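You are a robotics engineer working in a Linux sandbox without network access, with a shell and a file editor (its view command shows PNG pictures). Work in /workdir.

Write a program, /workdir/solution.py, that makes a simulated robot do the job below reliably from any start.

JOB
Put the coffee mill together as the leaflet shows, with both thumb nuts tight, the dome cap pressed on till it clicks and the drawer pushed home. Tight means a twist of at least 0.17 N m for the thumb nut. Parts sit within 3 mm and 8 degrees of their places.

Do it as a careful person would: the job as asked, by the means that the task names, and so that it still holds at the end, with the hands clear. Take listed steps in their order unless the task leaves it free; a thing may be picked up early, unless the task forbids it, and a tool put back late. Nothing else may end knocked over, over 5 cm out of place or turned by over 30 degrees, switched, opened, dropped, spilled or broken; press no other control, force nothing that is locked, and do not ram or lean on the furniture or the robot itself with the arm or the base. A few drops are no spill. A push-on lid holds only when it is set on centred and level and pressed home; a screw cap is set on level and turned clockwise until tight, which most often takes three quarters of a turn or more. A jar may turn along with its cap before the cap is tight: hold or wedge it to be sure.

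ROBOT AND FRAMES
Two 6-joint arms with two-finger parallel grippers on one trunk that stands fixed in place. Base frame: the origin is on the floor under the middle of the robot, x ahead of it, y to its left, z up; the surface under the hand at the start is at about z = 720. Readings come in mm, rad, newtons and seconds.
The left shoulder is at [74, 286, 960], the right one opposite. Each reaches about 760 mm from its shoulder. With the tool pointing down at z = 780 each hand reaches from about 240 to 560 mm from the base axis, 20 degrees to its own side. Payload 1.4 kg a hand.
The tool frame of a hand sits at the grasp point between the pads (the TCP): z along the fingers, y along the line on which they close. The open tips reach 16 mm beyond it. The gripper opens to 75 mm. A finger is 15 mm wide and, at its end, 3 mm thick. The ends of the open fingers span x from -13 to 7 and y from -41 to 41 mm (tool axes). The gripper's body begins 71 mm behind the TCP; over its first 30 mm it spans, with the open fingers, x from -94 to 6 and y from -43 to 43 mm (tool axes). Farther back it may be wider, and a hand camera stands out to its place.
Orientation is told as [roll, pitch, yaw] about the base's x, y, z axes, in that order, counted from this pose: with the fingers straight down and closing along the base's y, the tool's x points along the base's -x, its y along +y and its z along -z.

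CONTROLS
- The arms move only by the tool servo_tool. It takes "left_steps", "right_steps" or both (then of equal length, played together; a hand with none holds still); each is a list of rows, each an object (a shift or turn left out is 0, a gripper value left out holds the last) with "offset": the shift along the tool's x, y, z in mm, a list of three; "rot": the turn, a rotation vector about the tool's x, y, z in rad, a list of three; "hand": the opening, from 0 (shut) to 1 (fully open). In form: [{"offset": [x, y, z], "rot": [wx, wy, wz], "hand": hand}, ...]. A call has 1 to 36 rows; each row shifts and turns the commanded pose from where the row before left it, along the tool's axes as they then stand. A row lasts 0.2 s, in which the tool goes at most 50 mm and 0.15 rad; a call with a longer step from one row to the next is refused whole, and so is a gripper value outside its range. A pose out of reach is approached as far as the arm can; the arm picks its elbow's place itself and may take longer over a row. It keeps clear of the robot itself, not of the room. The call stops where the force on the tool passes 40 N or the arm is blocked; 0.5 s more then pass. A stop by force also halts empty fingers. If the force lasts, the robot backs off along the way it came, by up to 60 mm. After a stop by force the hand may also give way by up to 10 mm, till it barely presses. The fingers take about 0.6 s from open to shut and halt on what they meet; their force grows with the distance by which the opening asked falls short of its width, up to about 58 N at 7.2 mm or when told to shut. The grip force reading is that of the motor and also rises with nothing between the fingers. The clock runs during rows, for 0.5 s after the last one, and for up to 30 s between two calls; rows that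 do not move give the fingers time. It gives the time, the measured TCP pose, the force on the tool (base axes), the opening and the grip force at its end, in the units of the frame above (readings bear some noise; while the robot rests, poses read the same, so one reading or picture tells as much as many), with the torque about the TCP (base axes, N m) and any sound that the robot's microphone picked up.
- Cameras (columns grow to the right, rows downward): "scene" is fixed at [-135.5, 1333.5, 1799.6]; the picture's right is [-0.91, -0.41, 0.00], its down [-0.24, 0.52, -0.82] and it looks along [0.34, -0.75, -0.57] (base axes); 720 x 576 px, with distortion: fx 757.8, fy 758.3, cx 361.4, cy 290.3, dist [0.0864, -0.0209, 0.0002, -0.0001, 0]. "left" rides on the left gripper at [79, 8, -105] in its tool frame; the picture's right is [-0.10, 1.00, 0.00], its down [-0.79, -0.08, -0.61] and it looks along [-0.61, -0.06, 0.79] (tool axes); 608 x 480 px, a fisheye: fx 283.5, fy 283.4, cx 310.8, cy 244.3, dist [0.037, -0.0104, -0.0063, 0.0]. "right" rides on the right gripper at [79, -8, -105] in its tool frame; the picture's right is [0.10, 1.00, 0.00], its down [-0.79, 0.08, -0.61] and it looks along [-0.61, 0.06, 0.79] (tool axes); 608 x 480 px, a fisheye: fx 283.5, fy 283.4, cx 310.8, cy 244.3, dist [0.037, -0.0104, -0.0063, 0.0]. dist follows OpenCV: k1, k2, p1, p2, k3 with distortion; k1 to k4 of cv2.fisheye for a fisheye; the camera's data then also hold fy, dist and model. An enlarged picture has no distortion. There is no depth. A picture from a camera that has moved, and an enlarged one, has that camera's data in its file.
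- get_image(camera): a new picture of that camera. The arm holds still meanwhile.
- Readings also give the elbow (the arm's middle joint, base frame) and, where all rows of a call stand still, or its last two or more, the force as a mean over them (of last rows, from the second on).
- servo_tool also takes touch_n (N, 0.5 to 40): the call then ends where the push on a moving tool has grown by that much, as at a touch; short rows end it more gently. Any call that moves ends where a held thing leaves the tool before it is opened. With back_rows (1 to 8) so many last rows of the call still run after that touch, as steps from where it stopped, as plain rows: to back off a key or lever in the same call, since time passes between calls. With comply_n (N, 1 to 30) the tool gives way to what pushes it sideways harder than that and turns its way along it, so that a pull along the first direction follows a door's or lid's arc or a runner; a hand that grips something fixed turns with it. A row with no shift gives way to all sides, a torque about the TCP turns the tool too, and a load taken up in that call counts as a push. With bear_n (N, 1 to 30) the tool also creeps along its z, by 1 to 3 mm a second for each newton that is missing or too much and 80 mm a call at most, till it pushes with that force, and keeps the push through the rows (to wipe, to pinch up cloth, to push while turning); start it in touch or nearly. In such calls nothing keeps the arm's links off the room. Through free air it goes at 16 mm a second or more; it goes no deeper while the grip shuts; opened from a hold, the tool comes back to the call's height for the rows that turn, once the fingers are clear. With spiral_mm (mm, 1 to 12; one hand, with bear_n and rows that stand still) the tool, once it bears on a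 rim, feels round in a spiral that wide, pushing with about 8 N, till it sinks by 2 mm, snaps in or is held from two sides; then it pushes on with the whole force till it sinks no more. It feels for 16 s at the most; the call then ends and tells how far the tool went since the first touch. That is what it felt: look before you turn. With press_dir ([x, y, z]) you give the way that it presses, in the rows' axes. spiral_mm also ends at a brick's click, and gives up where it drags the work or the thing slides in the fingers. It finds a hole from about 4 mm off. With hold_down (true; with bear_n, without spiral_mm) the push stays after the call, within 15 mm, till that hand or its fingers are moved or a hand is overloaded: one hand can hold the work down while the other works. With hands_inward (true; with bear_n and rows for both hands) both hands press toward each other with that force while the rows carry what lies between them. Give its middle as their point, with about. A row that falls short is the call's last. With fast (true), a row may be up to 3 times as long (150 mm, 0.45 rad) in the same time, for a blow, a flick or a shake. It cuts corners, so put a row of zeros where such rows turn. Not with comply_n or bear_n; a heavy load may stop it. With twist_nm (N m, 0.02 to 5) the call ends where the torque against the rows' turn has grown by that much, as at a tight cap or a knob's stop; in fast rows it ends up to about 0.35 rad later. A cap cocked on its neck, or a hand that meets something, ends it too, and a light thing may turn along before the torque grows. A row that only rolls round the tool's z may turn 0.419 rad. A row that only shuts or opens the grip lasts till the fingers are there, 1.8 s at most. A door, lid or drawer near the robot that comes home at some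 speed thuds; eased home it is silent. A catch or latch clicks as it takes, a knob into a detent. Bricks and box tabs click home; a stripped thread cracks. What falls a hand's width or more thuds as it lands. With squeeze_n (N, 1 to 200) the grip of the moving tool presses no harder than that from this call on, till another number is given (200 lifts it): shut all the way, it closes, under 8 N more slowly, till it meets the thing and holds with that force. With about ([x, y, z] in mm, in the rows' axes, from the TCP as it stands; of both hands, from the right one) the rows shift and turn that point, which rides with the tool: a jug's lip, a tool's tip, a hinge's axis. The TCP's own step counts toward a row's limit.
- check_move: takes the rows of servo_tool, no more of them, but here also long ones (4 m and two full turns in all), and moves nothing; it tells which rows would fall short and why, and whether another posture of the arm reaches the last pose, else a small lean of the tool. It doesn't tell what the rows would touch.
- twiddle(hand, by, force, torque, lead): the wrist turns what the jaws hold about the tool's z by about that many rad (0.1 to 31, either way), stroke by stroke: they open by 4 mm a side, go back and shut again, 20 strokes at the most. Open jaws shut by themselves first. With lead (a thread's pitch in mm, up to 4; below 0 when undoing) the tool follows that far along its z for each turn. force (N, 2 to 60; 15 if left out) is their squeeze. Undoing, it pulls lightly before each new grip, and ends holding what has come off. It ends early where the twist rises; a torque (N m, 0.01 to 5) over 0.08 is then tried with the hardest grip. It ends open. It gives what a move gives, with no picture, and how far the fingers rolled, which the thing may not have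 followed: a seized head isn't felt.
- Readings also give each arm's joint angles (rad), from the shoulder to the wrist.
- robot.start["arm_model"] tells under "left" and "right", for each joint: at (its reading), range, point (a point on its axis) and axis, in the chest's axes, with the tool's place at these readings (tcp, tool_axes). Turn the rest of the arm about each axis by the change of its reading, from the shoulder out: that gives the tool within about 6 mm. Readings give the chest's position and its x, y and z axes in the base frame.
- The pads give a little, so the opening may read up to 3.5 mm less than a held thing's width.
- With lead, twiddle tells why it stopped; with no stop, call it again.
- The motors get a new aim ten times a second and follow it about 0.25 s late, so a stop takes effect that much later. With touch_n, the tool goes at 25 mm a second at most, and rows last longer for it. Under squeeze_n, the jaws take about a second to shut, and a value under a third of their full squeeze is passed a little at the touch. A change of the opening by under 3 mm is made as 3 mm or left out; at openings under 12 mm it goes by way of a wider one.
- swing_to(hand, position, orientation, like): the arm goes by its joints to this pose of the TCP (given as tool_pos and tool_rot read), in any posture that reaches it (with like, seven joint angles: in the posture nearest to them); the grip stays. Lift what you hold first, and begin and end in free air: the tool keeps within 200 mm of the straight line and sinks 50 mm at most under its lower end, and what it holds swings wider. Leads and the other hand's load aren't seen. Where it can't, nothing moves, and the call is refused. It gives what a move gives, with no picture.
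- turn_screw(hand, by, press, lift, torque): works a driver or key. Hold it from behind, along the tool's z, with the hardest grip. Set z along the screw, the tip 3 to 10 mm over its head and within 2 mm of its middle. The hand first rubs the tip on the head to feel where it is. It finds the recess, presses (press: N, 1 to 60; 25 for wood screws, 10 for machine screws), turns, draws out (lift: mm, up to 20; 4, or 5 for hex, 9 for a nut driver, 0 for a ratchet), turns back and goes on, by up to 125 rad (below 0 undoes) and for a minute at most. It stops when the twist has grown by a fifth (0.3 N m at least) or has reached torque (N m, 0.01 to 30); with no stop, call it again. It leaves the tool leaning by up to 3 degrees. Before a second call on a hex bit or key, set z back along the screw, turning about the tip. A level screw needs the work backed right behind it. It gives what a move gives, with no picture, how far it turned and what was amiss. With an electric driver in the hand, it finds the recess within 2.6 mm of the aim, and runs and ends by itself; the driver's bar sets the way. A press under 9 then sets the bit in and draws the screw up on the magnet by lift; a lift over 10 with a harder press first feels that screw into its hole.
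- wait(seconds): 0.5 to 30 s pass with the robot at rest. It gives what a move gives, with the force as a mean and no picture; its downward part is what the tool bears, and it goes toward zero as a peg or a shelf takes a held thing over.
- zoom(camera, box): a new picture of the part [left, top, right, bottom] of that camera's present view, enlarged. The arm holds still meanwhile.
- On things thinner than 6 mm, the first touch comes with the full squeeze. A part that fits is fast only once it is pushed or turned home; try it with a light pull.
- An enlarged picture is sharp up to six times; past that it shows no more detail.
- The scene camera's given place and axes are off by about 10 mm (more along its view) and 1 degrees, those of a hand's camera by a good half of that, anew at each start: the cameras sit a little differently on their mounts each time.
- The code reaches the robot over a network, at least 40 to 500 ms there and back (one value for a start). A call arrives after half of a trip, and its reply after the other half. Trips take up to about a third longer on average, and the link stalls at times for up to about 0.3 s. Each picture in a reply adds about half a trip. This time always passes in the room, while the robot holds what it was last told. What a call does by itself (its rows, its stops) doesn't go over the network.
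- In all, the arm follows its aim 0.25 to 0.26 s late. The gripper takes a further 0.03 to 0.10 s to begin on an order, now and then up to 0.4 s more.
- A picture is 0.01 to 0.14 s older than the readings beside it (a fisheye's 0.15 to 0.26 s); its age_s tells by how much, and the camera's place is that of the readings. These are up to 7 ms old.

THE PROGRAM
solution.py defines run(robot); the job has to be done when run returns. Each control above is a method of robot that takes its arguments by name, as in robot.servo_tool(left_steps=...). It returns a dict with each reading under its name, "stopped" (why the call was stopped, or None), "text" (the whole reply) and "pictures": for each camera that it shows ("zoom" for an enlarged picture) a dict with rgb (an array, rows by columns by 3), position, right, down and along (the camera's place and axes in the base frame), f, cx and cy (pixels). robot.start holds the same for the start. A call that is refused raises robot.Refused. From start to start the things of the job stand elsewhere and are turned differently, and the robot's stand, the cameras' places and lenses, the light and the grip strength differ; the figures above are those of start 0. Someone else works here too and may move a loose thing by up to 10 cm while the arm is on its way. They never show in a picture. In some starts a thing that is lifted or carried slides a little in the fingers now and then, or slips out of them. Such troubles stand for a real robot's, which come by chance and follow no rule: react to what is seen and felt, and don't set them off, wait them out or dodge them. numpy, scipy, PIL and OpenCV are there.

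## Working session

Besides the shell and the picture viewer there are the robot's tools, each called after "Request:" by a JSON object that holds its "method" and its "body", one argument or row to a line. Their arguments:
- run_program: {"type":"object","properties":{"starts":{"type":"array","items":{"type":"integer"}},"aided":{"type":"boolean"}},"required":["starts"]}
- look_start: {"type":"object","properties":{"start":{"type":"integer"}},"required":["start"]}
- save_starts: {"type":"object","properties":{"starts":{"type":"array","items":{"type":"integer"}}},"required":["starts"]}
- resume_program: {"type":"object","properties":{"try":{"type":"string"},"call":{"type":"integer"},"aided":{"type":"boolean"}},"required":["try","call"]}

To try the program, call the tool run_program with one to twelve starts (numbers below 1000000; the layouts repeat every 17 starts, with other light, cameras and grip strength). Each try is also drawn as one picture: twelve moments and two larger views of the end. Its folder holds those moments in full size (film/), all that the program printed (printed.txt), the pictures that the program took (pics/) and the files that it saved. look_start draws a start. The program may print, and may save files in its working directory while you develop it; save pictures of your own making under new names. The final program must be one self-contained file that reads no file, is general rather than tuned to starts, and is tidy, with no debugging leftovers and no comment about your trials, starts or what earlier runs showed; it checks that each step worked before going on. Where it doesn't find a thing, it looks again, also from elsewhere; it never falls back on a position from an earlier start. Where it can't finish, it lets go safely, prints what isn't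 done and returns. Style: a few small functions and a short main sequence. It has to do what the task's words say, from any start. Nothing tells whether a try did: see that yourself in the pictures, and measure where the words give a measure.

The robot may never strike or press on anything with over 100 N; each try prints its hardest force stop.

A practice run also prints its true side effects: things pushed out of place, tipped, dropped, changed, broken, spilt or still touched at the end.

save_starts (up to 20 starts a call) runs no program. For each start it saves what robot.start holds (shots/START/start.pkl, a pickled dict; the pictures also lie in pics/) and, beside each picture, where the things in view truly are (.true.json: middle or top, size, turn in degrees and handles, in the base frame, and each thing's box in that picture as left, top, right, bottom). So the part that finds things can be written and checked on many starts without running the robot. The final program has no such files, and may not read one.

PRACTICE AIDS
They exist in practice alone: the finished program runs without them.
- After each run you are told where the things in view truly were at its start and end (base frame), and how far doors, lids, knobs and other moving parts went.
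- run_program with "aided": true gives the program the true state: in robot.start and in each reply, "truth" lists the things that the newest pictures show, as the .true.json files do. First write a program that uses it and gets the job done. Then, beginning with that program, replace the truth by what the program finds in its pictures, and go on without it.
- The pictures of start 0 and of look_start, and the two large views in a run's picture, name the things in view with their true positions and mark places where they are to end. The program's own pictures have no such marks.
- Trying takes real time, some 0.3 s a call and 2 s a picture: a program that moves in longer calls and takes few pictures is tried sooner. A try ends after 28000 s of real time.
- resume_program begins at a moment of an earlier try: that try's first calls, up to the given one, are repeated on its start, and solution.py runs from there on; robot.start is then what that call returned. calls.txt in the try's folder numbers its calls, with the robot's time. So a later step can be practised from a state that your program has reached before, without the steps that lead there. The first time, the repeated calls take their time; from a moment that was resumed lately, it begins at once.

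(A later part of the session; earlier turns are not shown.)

```bash
cd /workdir && cat src/f_parts.py src/g_work.py
```

```text
# ---------------------------------------------------------------- the parts

def pad_spots(tilt, height):
    """Places on the pads for the middle of a band of that height: by how low the fingertips come, or fixed."""
    tip = np.interp(tilt, [-.5, 0, .5, .85], [-5, .5, 3.5, 6.5])
    drop = max((6.5 - tip) * np.sin(tilt), (-5.4 - tip) * np.sin(tilt))
    up = np.array([-np.sin(tilt), 0, -np.cos(tilt)])
    return [[tip, 0, 16] + (height / 2 - drop - level) * up for level in (-6, -2, 1.5, 3.5)] + [(-1, 0, 12), (-3, 0, 8)]


def hold(centre, height, width, headings=circle(24), flaw=0., floor=-99):
    """Grasps (tool poses in the part's frame) on an upright band of a part, with their widths and flaws.

    The fingertips stay above floor.
    """
    tilts = np.radians(np.arange(-144, 145, 6))
    spots = np.array([pad_spots(tilt, height) for tilt in tilts])
    G = (tool(centre, np.reshape(headings, (-1, 1, 1)), tilts[:, None]) @ pose(-spots)).reshape(-1, 4, 4)
    x, _, z = np.moveaxis(apply(inv(G), centre + np.outer(np.linspace(-.5, .5, 7) * height, Z)), -1, 0)
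    inside = np.minimum.reduce([6.5 - x, 16 - z, .76 * (x + 5.4) + .65 * (15.2 - z)])
    cover = np.clip(inside / 3 + .2, 0, 1).mean(1)
    good = (cover > .3) & (apply(G, np.array([[6.5, 0, 15.6], [-5.4, 0, 15.6]]))[..., 2].min(1) > floor)
    return G[good], np.full(good.sum(), width), flaw + 5 * (1 - cover[good])


class Part:
    """A loose part. Its pose is kept in the frame of its carrier: a hand, the mill or (None) the bench.

    holds: the ways to take it; seat: its pose in the mill, which it also fits after each of so many turns;
    rolls: the turns about its x axis in which it may lie; halts: heights over the seat at which it is
    lined up; fall: how far it may drop into the seat; twist: how far it is turned to and fro to find the way in.
    """
    entry = 0

    def __init__(self, name, solids, holds, seat, turns, rolls, halts, weight=.4, fall=0, twist=0.):
        self.name, self.turns, self.halts, self.weight, self.fall, self.twist = name, turns, halts, weight, fall, twist
        self.points = surface(solids, 1.5)
        self.middle = (self.points.min(0) + self.points.max(0)) / 2
        self.radius = length(self.points - self.middle).max()
        self.shape = Shape(solids, np.clip(self.radius / 25, 1, 3))
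        self.grasps, self.widths, self.flaws = map(np.concatenate, zip(*holds))
        self.seats, self.rests = seat @ spin(Z, circle(turns)), spin(X, np.radians(rolls))
        self.seat, self.local, self.carrier, self.last_seen = seat, None, None, None
        self.evidence = self.width = 0

    @property
    def pose(self):
        return self.local if self.carrier is None else self.carrier.pose() @ self.local

    @pose.setter
    def pose(self, T):
        self.local = T if self.carrier is None else inv(self.carrier.pose()) @ T

    def hand_to(self, carrier):
        T, self.carrier = self.pose, carrier
        self.pose = T

    def forget(self):
        self.last_seen, self.local, self.carrier, self.evidence = self.centre(), None, None, 0

    def centre(self):
        return apply(self.pose, self.middle)

    def like(self, T, model):
        """Among the poses that look the same as T, the one nearest to the model."""
        angle = heading(inv(model) @ T)
        step = 2 * np.pi / self.turns
        return T @ spin(Z, -angle if self.turns >= 24 else -step * np.round(angle / step))

    def shut_out(self, place):
        """An infinite cost for the grasps whose open hand cannot come straight down over the part at that place."""
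        R = pose(R=place[:3, :3])
        alone, cost = Terrain(np.full(CELLS, -1e3), apply(R, self.points)), np.full(len(self.grasps), np.inf)
        for width in np.unique(self.widths):
            i = np.flatnonzero((self.widths == width) & (lean(R @ self.grasps) > 1.7))
            cost[i[np.isfinite(alone.crowding(R @ self.grasps[i], hand_points(width + SLACK)[0], 0))]] = 0
        return cost

    def way_in(self, seats):
        """The part's poses at the start and at the end of its way into the seats."""
        return lifted(seats, self.halts[0]), lifted(seats, self.fall + self.entry / 2)

    def way_out(self):
        """The shift, in the axes of the case, that takes the part clear of its seat."""
        return (self.halts[0] + 12) * Z

    def goal(self, shop, height):
        """The pose that the part should have at that height over its seat."""
        return shop.mill.pose() @ lifted(self.seat, height)

    def miss(self, shop):
        """The shift and turn from the seat to where the part is, in the axes of the case."""
        to_case = inv(shop.mill.pose())
        goal = to_case @ self.goal(shop, 0)
        return diff(self.like(to_case @ self.pose, goal), goal) * [1, 1, 1, 1, 1, self.turns < 12]

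    def is_in(self, shop):
        miss = self.miss(shop)
        return length(miss[:2]) < 4.5 and -4 < miss[2] < self.entry + 3 and length(miss[3:]) < .13

    def put_in(self, shop, arm):
        lower_in(shop, arm)

    def finish(self, shop):
        pass


class Drawer(Part):
    def way_in(self, seats):
        return pose([-116, 0, 30]) @ seats, pose([-74, 0, 0]) @ seats

    def way_out(self):
        return -60 * X

    def is_in(self, shop):
        miss = self.miss(shop)
        return -80 < miss[0] < 5 and abs(miss[1]) < 8 and abs(miss[2]) < 9 and length(miss[3:]) < .2

    def put_in(self, shop, arm):
        slide_in(shop, arm)

    def finish(self, shop):
        push_home(shop, self)


class Hopper(Part):
    def goal(self, shop, height):
        return shop.mill.pose() @ pose(shop.spindle_offset() * (height > 40)) @ lifted(self.seat, height)


class Nut(Part):
    entry = 7.5

    def finish(self, shop):
        tighten(shop, self)


class OnSpindle(Part):
    def goal(self, shop, height):
        return shop.mill.pose() @ pose(shop.spindle_offset()) @ lifted(self.seat, height)


class Crank(OnSpindle):
    def goal(self, shop, height):
        spindle = shop.part('spindle')
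        return super().goal(shop, height) @ spin(Z, heading(spindle.like(spindle.local, np.eye(4))))


class Cap(OnSpindle):
    entry = 4

    def put_in(self, shop, arm):
        lower_in(shop, arm)
        press_on(shop, arm)


def make_parts():
    """The parts in the order of the leaflet."""
    drawer = [frame([(0, 0, .4), (46.1, 42.2, .4), (46.1, 42.2, 37.2), (42.5, 38.6, 37.2), (42.5, 38.6, 4.3), (0, 0, 4.3)], (46.1, 0, 0)),
              box(-7, 0, -48, 48, 0, 43.4),
              lathe([(3.9, 0), (3.9, 7), (8.8, 9), (8.8, 16.3), (7.2, 19.3), (0, 19.3)], pose([-7, 0, 23.8]) @ FRONT, 20)]
    burr = [frame([(11, 11, 0), (22, 22, 0), (22, 22, 17.6), (21.9, 21.9, 17.6), (11, 11, 17.6)]),
            lathe([(21.5, 17.6), (21.1, 17.6), (21.1, 28.1), (16.5, 28.1), (16.5, 17.6)])]
    spindle = [lathe([(0, 0), (14.6, 0), (14.6, 6.8), (6.8, 24.1), (4.9, 24.1), (4.9, 62.1), (0, 62.1)]),
               box(-3.3, 3.3, -3.3, 3.3, 62.1, 81.8), lathe([(2.9, 81.8), (2.9, 87.5), (2.4, 89), (1.5, 90), (0, 90)], sides=20)]
    hopper = [box(-65, 65, -65, 65, 0, 2.25), box(-6.4, 6.4, -36, 36, 34, 38.4), tube(6.2, 10.8, 34, 52.5),
              lathe([(27, 2.25), (31, 11), (36.8, 22.7), (40.1, 39.7), (36.4, 39.7), (33.8, 22.7), (25, 2.25)]),
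              *[lathe([(4.1, 2.3), (4, 2.3), (4, 0)], pose(s), 20) for s in STUDS]]
    nut = [lathe([(3.05, 0), (7, 0), (7, 4), (12.2, 4), (12.35, 5.5), (12.35, 12.5), (12.2, 14), (3.05, 14), (3.05, 0)])]
    lobes = 16 - .74 * np.cos(12 * circle(72))
    collar = [lathe([(4.7, 0), (lobes, 0), (lobes, 9.1), (4.7, 9.1), (4.7, 0)], sides=72)]
    knob = [(5.1, 3.7), (5.6, 10), (8.8, 14), (11.4, 17.6), (12, 22), (11.8, 26), (10.4, 29.1), (7.6, 31), (4, 31.8), (0, 32)]
    crank = [frame([(3.9, 3.9, 0), (8.9, 8.9, 0), (8.9, 8.9, 10.9), (3.9, 3.9, 10.9), (3.9, 3.9, 0)]),
             box(8.9, 79.7, -5.8, 5.8, .1, 3.8), lathe(knob, pose(73 * X), 24)]
    cap = [lathe([(3, 8), (3, 0), (8, 0), *((8 * np.cos(a), 11.5 + 6 * np.sin(a)) for a in circle(24)[:7])])]
    two, four = circle(2), circle(4)
    return [
        Drawer('drawer', drawer, [*(hold((22, y, 29), 14, 3.6, two) for y in (-40.4, 40.4)), hold((-3.5, 0, 37), 12, 7, two + np.pi / 2)],
               pose([-52.4, 0, -66.8]), 1, [0, 90, -90, 180], [30], weight=1),
        Part('bush', [tube(3.6, 8, 0, 10)], [hold((0, 0, 5), 10, 16)], pose(-17.4 * Z), 24, [0, 90], [24], weight=0, fall=7),
        Part('burr', burr, [hold((0, 0, 23), 10, 42, floor=19), hold((0, 0, 12), 11, 44, four, 1)],
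             pose(-17.4 * Z), 4, [0, 90, 180], [24], weight=2, fall=2, twist=.03),
        Part('spindle', spindle, [hold((0, 0, 48), 16, 9.8), hold((0, 0, 72), 16, 7, four, .5)], pose(-7.4 * Z), 4, [0, 98], [23], weight=.8),
        Hopper('hopper', hopper, [hold((0, 0, 46), 13, 22, floor=40)], pose(1.2 * Z), 2, [0], [90, 54, 22], weight=3.5, twist=.015),
        *[Nut('nut', nut, [hold((0, 0, 9), 10, 25)], pose(stud + 4 * Z), 24, [0, 90, 180], [18]) for stud in STUDS],
        OnSpindle('collar', collar, [hold((0, 0, 4.5), 9, 33)], pose(55 * Z), 12, [0, 90], [34]),
        Crank('crank', crank, [hold((0, 0, 6), 10, 18, two), hold((0, 0, 8), 6, 18, two + np.pi / 2, 1, floor=4.5), hold((73, 0, 22), 9, 24, flaw=4)],
              pose(64 * Z) @ spin(Z, -np.pi / 2), 1, [0, 80, -80], [25], weight=.7, twist=.12),
        Cap('cap', cap, [hold((0, 0, 6.5), 9, 16)], pose(75 * Z), 24, [0, 90, 180], [14], weight=0)]


# ---------------------------------------------------------------- the bench and what is on it

SEEN = .6
NEAR, ABOUT = np.array([2, 2, 2, .03, .03, .04]), np.array([5, 5, 4, .08, .08, .1])


class Mill:
    """The case, which carries the parts that are in place."""

    def __init__(self):
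        self.place, self.shape, self.lost = np.eye(4), Shape(CASE, 50), False

    def pose(self):
        return self.place


class Workshop:
    """The two arms and what is known of the bench."""

    def __init__(self, robot):
        self.arms = [Arm(robot, 'right'), Arm(robot, 'left')]
        self.parts, self.mill = make_parts(), Mill()
        self.heights = ground(cell_places())

    def part(self, name):
        return next(p for p in self.parts if p.name == name)

    def held(self, arm):
        return next((p for p in self.parts if p.carrier is arm), None)

    def known(self, without=None):
        return [p for p in self.parts if p.local is not None and p is not without]

    def spindle_offset(self):
        """How far the tip of the spindle leans off the middle of the case."""
        return apply(self.part('spindle').local, 88 * Z) * [1, 1, 0]

    def terrain(self, without=None):
        things = [apply(p.pose, p.points) for p in self.known(without) if p.carrier not in self.arms]
        x = cell_places()[..., 0]
        heights = np.select([x < self.arms[0].errors[6] + 105, x > 140], [95, 190], self.heights)
        return Terrain(heights, np.concatenate([apply(self.mill.pose(), CASE_POINTS), *things]))

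    def covers(self, arm, without=None):
        """The things that may hide others."""
        return [arm.body(), (self.mill.shape, self.mill.pose()), *((p.shape, p.pose) for p in self.known(without))]

    def travel(self, arm, T, gap=None):
        """Moves the hand to T, over whatever is in the way, once the other hand is parked."""
        for other in self.arms:
            if other is not arm:
                self.park(other)
        self.steer(arm, T, gap)

    def park(self, arm):
        T = tool(arm.errors[6:9] + [250, 150 * arm.sign, 50], .5 * arm.sign, .3)
        if length(diff(T, arm.pose())[:3]) > 30:
            self.steer(arm, T, None)

    def steer(self, arm, T, gap):
        part = self.held(arm)
        load = np.zeros((0, 3)) if part is None else apply(part.local, part.points[::1 + len(part.points) // 300])
        up, across, down = route(arm, self.terrain(), T, max(arm.gap(), gap or 0), load)
        arm.settle(up[-1], 6)
        if arm.lost:
            arm.resync()
        arm.bias = np.zeros(6)
        if arm.play(paced(across, arm.aimed()) + paced(down, across[-1]) * (len(down) > 1), gap):
            raise Trouble('the hand was stopped on its way')

    def see_mill(self, arm, wide=False):
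        """Looks where the case stands now: near where it stood, or all round."""
        mounted = [p for p in self.parts if p.carrier is self.mill]
        shape = Shape(CASE + [apply(p.local, g) for p in mounted for g in p.shape.solids], 3, least=100)
        others = [arm.body(), *((p.shape, p.pose) for p in self.known() if p not in mounted)]
        view = arm.look()
        T, score = fit(view, shape, [self.mill.pose()], (5, 5, 2, .01, .01, .04), others, 3)
        if wide and score < .7:
            guesses = [self.mill.pose() @ pose([x, y, 0]) @ spin(Z, yaw) for x in (-80, 0, 80) for y in (-80, 0, 80) for yaw in (-.4, 0, .4)]
            T, score = max((T, score), fit(view, shape, guesses, (30, 30, 2, .01, .01, .15), others, 8, 150000), key=lambda r: r[1])
        note(view, shape, T, others, 'mill', score, np.eye(4))  # DEV
        self.mill.lost = score < .55
        if self.mill.lost:
            raise Trouble('the case is not where it was')
        self.mill.place = T

    def see(self, arm, part, sigmas=(NEAR, ABOUT), view=None):
        """Looks closely at the part and corrects its pose. Gives whether it was there."""
        view = view or arm.look(part.centre(), part.radius + 15)
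        for sigma in sigmas:
            T, score = fit(view, part.shape, [part.pose], sigma, self.covers(arm, part))
            note(view, part.shape, T, self.covers(arm, part), part.name, score, part.pose, self)  # DEV
            if score > SEEN:
                part.pose = part.like(T, part.pose)
                return True
        return False

    def see_held(self, arm):
        """Looks how the part lies in the hand, and how the spindle under it stands."""
        part, spindle = self.held(arm), self.part('spindle')
        view = arm.look(part.centre(), part.radius + 22)
        if arm.gap() < part.width - 4 - part.width / 10 or not self.see(arm, part, view=view):
            raise Trouble(f'the {part.name} has slipped')
        if isinstance(part, OnSpindle) and length(part.miss(self)[:3]) < 60:
            guesses = spindle.pose @ spin(Z, np.arange(-2, 4) * np.pi / 12)
            T, score = fit(view, spindle.shape, guesses, (.3, .3, .6, .012, .012, .1), self.covers(arm, spindle))
            note(view, spindle.shape, T, self.covers(arm, spindle), 'spindle', score, spindle.pose, self)  # DEV
            if score > SEEN:
                spindle.pose = T
```

```bash
cd /workdir && cat src/h_find.py src/i_hand.py
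```

```text
# ---------------------------------------------------------------- finding the parts

SHARP, FOUND, SMALL = .24, .68, 20
AREA = (-350, 112, -520, 540)
LOOKOUTS = np.array([(-190, -230), (-20, -170), (-70, 230), (-170, 10), (-30, -320), (-80, 400)])
BOARD_SHAPE = Shape([box(*BOARD_EDGES, TABLE, BOARD)], 2)
HAND_SKIN = surface([*fingers(0), box(-101, 11, -60, 60, -110, -66)], 2.5)


def silhouette(view, points, grow):
    mask, u = np.zeros(view.size[::-1], np.uint8), view.project(points)
    mask[tuple(u[view.holds(u, 0)].astype(int).T[::-1])] = 1
    return cv2.dilate(mask, disc(grow)) > 0


def from_above(view, mask):
    """A mask of the picture, laid on the cells of the bench."""
    places = cell_places()
    u = view.project(np.dstack([places, ground(places) + 5])).astype(np.float32)
    return cv2.remap(mask.astype(np.uint8), u, None, cv2.INTER_NEAREST)


def sharp_edges(shop, arm, view):
    """The pixels on sharp edges other than those of hand, board and case. Blue and green heaps become obstacles."""
    hand = silhouette(view, apply(arm.pose(), HAND_SKIN), 12)
    board, _ = refine([(view, BOARD_SHAPE, shop.covers(arm))], np.eye(4), NEAR / 2 + [2, 2, 0, 0, 0, 0])
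    bench = silhouette(view, apply(board, BOARD_SHAPE.points), 3) | silhouette(view, apply(shop.mill.pose(), CASE_POINTS), 6)
    rim = length(np.moveaxis(np.indices(hand.shape), 0, -1) - view.centre[::-1]) > view.focus
    heap = cv2.morphologyEx((view.tones[..., 1:].max(2) - view.tones[..., 0] > .6).astype(np.uint8), cv2.MORPH_OPEN, disc(4))
    mound = np.minimum(60, CELL * cv2.distanceTransform(from_above(view, heap & ~hand), cv2.DIST_L2, 3))
    shop.heights = np.maximum(shop.heights, ground(cell_places()) + mound)
    slope = length(np.dstack([cv2.Sobel(view.tones, cv2.CV_32F, k, 1 - k) / 4 for k in (0, 1)]))
    return (slope > SHARP) & ~(hand | bench | rim | (cv2.dilate(heap, disc(9)) > 0))


def blobs(view, mask):
    """The centre and the radius of each patch of the mask that lies on the bench."""
    places = cell_places()
    count, labels = cv2.connectedComponents(cv2.morphologyEx(from_above(view, mask) * within(places, AREA), cv2.MORPH_CLOSE, disc(5)))
    patches = [places[labels == k].astype(np.float32) for k in range(1, count)]
    return [np.hstack(cv2.minEnclosingCircle(patch)) for patch in patches if len(patch) > 8]


def resting_poses(part, rest, spot, eye):
    """The poses of the part, lying flat or leaning on the board's edge, in which its middle is seen in line with spot."""
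    sides = np.abs(spot[[0, 0, 1, 1]] - BOARD_EDGES)
    axis, steepest = [-Y, Y, X, -X][sides.argmin()], min(.55, 13 / part.radius) * (sides.min() < part.radius + 10)
    turns = part.turns if abs(rest[2, 2]) > .9 else 1
    poses = []
    for slope in np.linspace(0, steepest, 1 + int(steepest / .2 + .5)):
        for yaw in np.arange(0, 2 * np.pi / turns, min(.53, 21 / part.radius, .27 if turns == 12 else 1)):
            T = pose(spot) @ spin(axis, slope) @ spin(Z, yaw) @ rest @ pose(-part.middle)
            height = apply(grounded(part, T), part.middle)[2] - spot[2]
            poses.append(grounded(part, pose((eye - spot) * height / (eye - spot)[2]) @ T))
    return poses


def match(view, part, guesses, sigma, covers):
    """How much of the view the part explains round the guesses, by its edges and its colour, and its pose."""
    T, score = fit(view, part.shape, guesses, sigma, covers, 4, 1200 * len(guesses) + 3000)
    i, P, _, _ = view.contour(part.shape, T, covers)
    if part.radius < SMALL and len(i):
        u = view.project(.75 * P + .25 * apply(T, part.middle)).astype(int)
        warmth = np.median(view.tones[u[:, 1], u[:, 0]] @ [1, 0, -1]) - 1.1
        score -= .08 + .25 * np.clip(.2 + (warmth if part.name == 'collar' else -warmth), 0, 1)
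    score -= .025 * (1 - T[2, 2])
    log(f'|{part.name} {lean(T) * 57.3:.0f} {score:.2f}', end='')  # DEV
    return (score > FOUND) * (score - .5) * np.sqrt(part.shape.weights[i].sum() * part.shape.step), T


def recognise(shop, arm, view, spot, radius, parts):
    """For each kind among the parts, and each way it may lie, how well it explains a patch: (evidence, part, pose)."""
    results = []
    for part in {p.name: p for p in parts}.values():
        spread = 3 + .25 * radius + .4 * max(0, part.radius - radius)
        covers = [cover for cover in shop.covers(arm, part) if length(cover[1][:3, 3] - spot) > 12 or radius > 0]
        for rest in part.rests:
            evidence, T = match(view, part, resting_poses(part, rest, spot, view.place[:3, 3]), (spread, spread, 2.5, .1, .1, .13), covers)
            results.append((evidence, part, T))
    return sorted(results, key=lambda result: -result[0])


def overlook(shop, centre, swivel, height, tilt):
    """Brings the nearer hand to where its camera overlooks the bench round centre."""
    arm = min(shop.arms, key=lambda a: length(centre - a.errors[6:8]))
    yaw = np.arctan2(*(centre - arm.errors[6:8])[::-1]) + swivel
    shop.travel(arm, drawn_in(arm, tool([*centre, height], yaw, tilt) @ pose(50 * X)), 0)
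    return arm


def scan(shop, centre, swivel):
    """Looks down on the bench round centre and identifies the things that are new there, the largest first."""
    arm = overlook(shop, centre, swivel, 130, .1)
    view, tried = arm.look(), []
    sharp = sharp_edges(shop, arm, view)
    note_scan(shop, arm, view, sharp)  # DEV
    for _ in range(15):
        for part in shop.known():
            sharp &= ~silhouette(view, apply(part.pose, part.points), 6)
        new = [blob for blob in blobs(view, sharp) if length(blob[:2] - centre) < 240 and all(length(blob - old) > 6 for old in tried)]
        if not new:
            return
        *place, radius = max(new, key=lambda blob: blob[2])
        tried.append([*place, radius])
        spot = np.r_[place, ground(np.array(place)) + 5]
        parts = sorted((p for p in shop.parts if p.carrier is None and p.radius < 2 * radius + 40), key=lambda p: -p.evidence)
        close = arm.look(spot, radius + 40)
        better = [result for result in recognise(shop, arm, close, spot, radius, parts) if result[0] > result[1].evidence]
        note_found(shop, arm, close, spot, radius, better[0] if better else (0, None, None))  # DEV
        if better:
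            evidence, part, T = better[0]
            part.evidence, part.pose = evidence, T


def search_mill(shop, part, swivel):
    """Looks where the case stands, and for the part in its seat or on top of the mill."""
    arm = overlook(shop, shop.mill.pose()[:2, 3], swivel, 150, .3)
    arm.grip(OPEN)
    shop.see_mill(arm, wide=True)
    if part.local is None:
        view, covers, top = arm.look(shop.mill.pose()[:3, 3], 110), shop.covers(arm), shop.terrain().heights
        seated = pose(np.outer(np.linspace(0, 1.2, 8), shop.mill.pose()[:3, :3] @ part.way_out())) @ part.goal(shop, 0)
        spots = apply(shop.mill.pose(), np.array([(x, y, 0) for x in range(-50, 51, 25) for y in range(-50, 51, 25)]))
        lying = [pose(spot) @ spin(Z, RNG.uniform(0, 7)) @ rest @ pose(-part.middle) for spot in spots for rest in [*part.rests, *part.rests[1:]]]
        lying = [lifted(T, np.percentile(top[cells(apply(T, part.points))] - apply(T, part.points)[:, 2], 80)) for T in lying]
        evidence, T = max(match(view, part, seated, ABOUT, covers), match(view, part, lying, (12, 12, 5, .2, .2, .4), covers), key=lambda r: r[0])
        if evidence > 0:
            part.evidence, part.pose = evidence, T


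def find(shop, part):
    """Looks for the part where it was last seen and then all over the bench, from new places each time round."""
    for spread in (0, 1, 1):
        near = [] if part.last_seen is None else [part.last_seen[:2]]
        if near and length(near[0] - shop.mill.pose()[:2, 3]) < 130 or spread:
            search_mill(shop, part, spread * RNG.uniform(-.6, .6))
        for centre in [*near, *sorted(LOOKOUTS, key=lambda c: length(c - near[0]) if near else 0)]:
            if part.local is not None:
                return
            scan(shop, centre + spread * RNG.uniform(-50, 50, 2), spread * RNG.uniform(-.7, .7))


def see_to_pick(shop, arm, part):
    """Looks closely at a part before it is taken. Small parts are alike from afar, so it may prove to be another."""
    view, spot = arm.look(part.centre(), part.radius + 15), part.centre()
    if part.radius < SMALL and spot[2] < BOARD + 20:
        rivals = sorted((p for p in shop.parts if p.carrier is None and p.radius < SMALL), key=lambda p: p is part or -p.evidence)
        evidence, other, T = recognise(shop, arm, view, spot, 0, rivals)[0]
        log()  # DEV
        if evidence > 0 and (other is not part or abs(lean(T) - lean(part.pose)) > .6):
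            part.forget()
            other.evidence, other.pose = np.inf, T
            raise Trouble(f'what was taken for the {part.name} is a {other.name}, or lies otherwise')
    if not shop.see(arm, part, [ABOUT], view):
        raise Moved(part)


# ---------------------------------------------------------------- choosing grasps and places

Plan = namedtuple('Plan', 'cost arm grasp seat place')
NO_PLAN = Plan(np.inf, None, None, None, None)
LANE = (-205, -60, -58, 58)


def cheapest(plans):
    return min(plans, key=lambda plan: plan.cost, default=NO_PLAN)


def in_lane(shop, P):
    """Which points lie where the drawer has to pass."""
    return within(apply(inv(shop.mill.pose()), P), LANE)


def in_the_way(shop, part):
    """The loose parts that have to be put aside before this one can go in."""
    others = [(p, apply(p.pose, p.points)) for p in shop.known(part) if p.carrier is None]
    return [p for p, P in others if isinstance(part, Drawer) and (in_lane(shop, P) & (P[:, 2] > BOARD + 2)).any()]


def free_spots(shop, terrain, part, count):
    """Level, bare spots with room round them, spread over the part of the bench that the hands reach."""
    places = cell_places()
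    bare = (terrain.heights < ground(places) + 1) & ~in_lane(shop, np.dstack([places, terrain.heights]))
    level = cv2.morphologyEx(ground(places), cv2.MORPH_GRADIENT, disc(1)) == 0
    room, flat = (cv2.distanceTransform(m.astype(np.uint8), cv2.DIST_L2, 3) * CELL for m in (bare, level))
    reach = np.min([np.abs(length(places - arm.errors[6:8]) - 400) for arm in shop.arms], 0)
    merit = np.minimum(room - part.radius, 60) - .2 * reach - .3 * np.maximum(0, np.abs(places[..., 1]) - 250)
    merit -= .5 * np.maximum(0, -200 - places[..., 0])
    merit[(room < part.radius + 10) | (flat < part.radius + 5)] = -np.inf
    spots = []
    while len(spots) < count and np.isfinite(merit.max()):
        spots.append(places[np.unravel_index(merit.argmax(), CELLS)])
        merit[length(places - spots[-1]) < 90] = -np.inf
    return spots


class Planner:
    """Finds the easiest way to get a part into the mill, directly or by way of a place on the bench."""

    def __init__(self, shop, part):
        self.shop, self.part, self.terrain = shop, part, shop.terrain(part)
        self.seating = {arm: self.seating_costs(arm) for arm in shop.arms}

    def seating_costs(self, arm):
        """For each grasp and each seat, the cost of putting the part in."""
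        part = self.part
        costs = np.full((len(part.grasps), part.turns), np.inf)
        i = np.flatnonzero(np.isfinite(part.shut_out(np.eye(4))))
        starts, ends = (self.shop.mill.pose() @ places @ part.grasps[i, None] for places in part.way_in(part.seats))
        costs[i] = effort(arm, self.terrain, ends, part.widths[i, None] + LOOSE, starts)
        steepness = unit(apply(part.grasps, arm.camera()[:3, 3]) - part.grasps[:, :3, 3])[:, 2]
        costs += 25 * np.maximum(0, steepness - .8)[:, None]
        return costs + isinstance(part, Drawer) * 4 * (np.pi - lean(part.grasps[:, None])) ** 2

    def picking_costs(self, arm, place, costs):
        """The costs of the grasps, with that of picking the part up from the place added."""
        i = np.flatnonzero(np.isfinite(costs))
        T, costs = place @ self.part.grasps[i], costs + self.part.flaws
        costs[i] += effort(arm, self.terrain, T, self.part.widths[i] + SLACK, lifted(T, 25))
        return costs

    def direct(self, place):
        plans, shut_out = [], self.part.shut_out(place)
        for arm, seating in self.seating.items():
            costs = self.picking_costs(arm, place, seating.min(1) + shut_out)
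            k = costs.argmin()
            plans.append(Plan(costs[k], arm, k, self.part.seats[seating[k].argmin()], None))
        return cheapest(plans)

    def placing(self, arm, place, grasps, widths, costs):
        """The best of the grasps for setting the part down at the place, where it may sway the last bit by itself."""
        sways = np.array([0, -.15, .15, -.3, .3])
        T = (place @ grasps)[:, None] @ spin(Y, sways)
        total = costs[:, None] + 25 * sways ** 2 + effort(arm, self.terrain, T, widths[:, None] + LOOSE, lifted(T, 25))
        k, j = np.unravel_index(total.argmin(), total.shape)
        return Plan(total[k, j], arm, k, None, grounded(self.part, T[k, j] @ inv(grasps[k])))

    def places(self, rests):
        return [grounded(self.part, pose([*spot, 0]) @ spin(Z, yaw + RNG.uniform(0, .5)) @ rest @ pose(-self.part.middle))
                for spot in free_spots(self.shop, self.terrain, self.part, 6) for rest in rests for yaw in circle(10)]

    def detour(self):
        """A place on the bench from which the part is easier to get in, and the grasp that takes it there."""
        part, plans = self.part, []
        upside_down = lean(part.pose) > 2.1
        places, shut_out = self.places(part.rests[1:2] if upside_down else part.rests[:1]), part.shut_out(part.pose)
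        later = [lean(place) * 10 if upside_down else self.direct(place).cost for place in places]
        for arm in self.shop.arms:
            costs = self.picking_costs(arm, part.pose, shut_out)
            costs += np.where(lean(places[0] @ part.grasps) > 1.85, 0, np.inf)
            i = np.argsort(costs)[:min(150, np.isfinite(costs).sum())]
            for place, cost in zip(places, later):
                if len(i) and cost < cheapest(plans).cost:
                    plan = self.placing(arm, place, part.grasps[i], part.widths[i], costs[i] + cost)
                    plans.append(plan._replace(grasp=i[plan.grasp]))
        return cheapest(plans)

    def lay_down(self, arm):
        """The best place for the part as it lies in the hand, upright if that can be."""
        grasp, width = inv(self.part.local)[None], np.array([self.part.width])
        return cheapest(self.placing(arm, place, grasp, width, 10 * lean(place[None])) for place in self.places(self.part.rests))

    def best(self):
        direct = self.direct(self.part.pose)
        return direct if direct.cost < 10 else cheapest([direct, self.detour()])


# ---------------------------------------------------------------- picking up and setting down

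def pick(shop, part, plan):
    """Takes the part, steering the open hand by what its camera sees."""
    arm, grasp, width = plan.arm, part.grasps[plan.grasp], part.widths[plan.grasp]
    planned = part.pose
    shop.travel(arm, lifted(planned @ grasp, 32), width + SLACK + 4)
    see_to_pick(shop, arm, part)
    if length(diff(part.pose, planned)[:3]) > 14 or length(diff(part.pose, planned)[3:]) > .3:
        raise Trouble(f'the {part.name} lies otherwise than it seemed')
    arm.settle(lifted(part.pose @ grasp, 20), 2, height=6)
    for _ in range(3):
        arm.settle(part.pose @ grasp, 1.2)
        if not shop.see(arm, part):
            raise Moved(part)
        log('   off', diff(arm.pose(), part.pose @ grasp) * DEG)  # DEV
        if length(diff(arm.pose(), part.pose @ grasp)[:3]) < 2.2:
            break
    part.hand_to(arm)
    part.width = width
    arm.grip(0, FIRM)
    log('   gap', arm.gap())  # DEV
    arm.force = part.weight * Z
    above = lifted(arm.pose(), 30)
    arm.go(above, step=5)
    arm.settle(above, 6)
    shop.see_held(arm)


def release(shop, arm, rise=28):
    """Lets the held part go where it is and rises clear of it."""
    part = shop.held(arm)
    arm.relax()
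    part.hand_to(None)
    arm.grip(part.width + LOOSE)
    arm.settle(lifted(arm.pose(), rise), 5)
    return part


def set_down(shop, arm, place):
    """Lowers the held part over the place till it rests, and lets it go."""
    part = shop.held(arm)
    shop.travel(arm, lifted(place @ inv(part.local), 18))
    T, heights = lifted(place @ inv(part.local), 18), [np.inf, np.inf]
    while len(heights) < 20 and heights[-2] - arm.pose()[2, 3] > 3:
        heights.append(arm.pose()[2, 3])
        T = lifted(T, -6)
        arm.go(T, step=3)
    log('   set down', np.array(heights[2:]), diff(part.pose, place) * DEG)  # DEV
    release(shop, arm)
    part.pose = grounded(part, upright_or_resting(part, part.pose))
    if not shop.see(arm, part):
        raise Moved(part)


def upright_or_resting(part, T):
    """The pose into which the part sways when it is let go at T."""
    ups = part.rests[:, 2, :3] if part.turns == 1 else (part.rests[:, None] @ spin(Z, circle(part.turns)))[..., 2, :3].reshape(-1, 3)
    up = T[:3, :3] @ ups[(ups @ T[2, :3]).argmax()]
    centre = apply(T, part.middle)
    return pose(centre, turn(np.cross(up, Z))) @ pose(-centre) @ T
```

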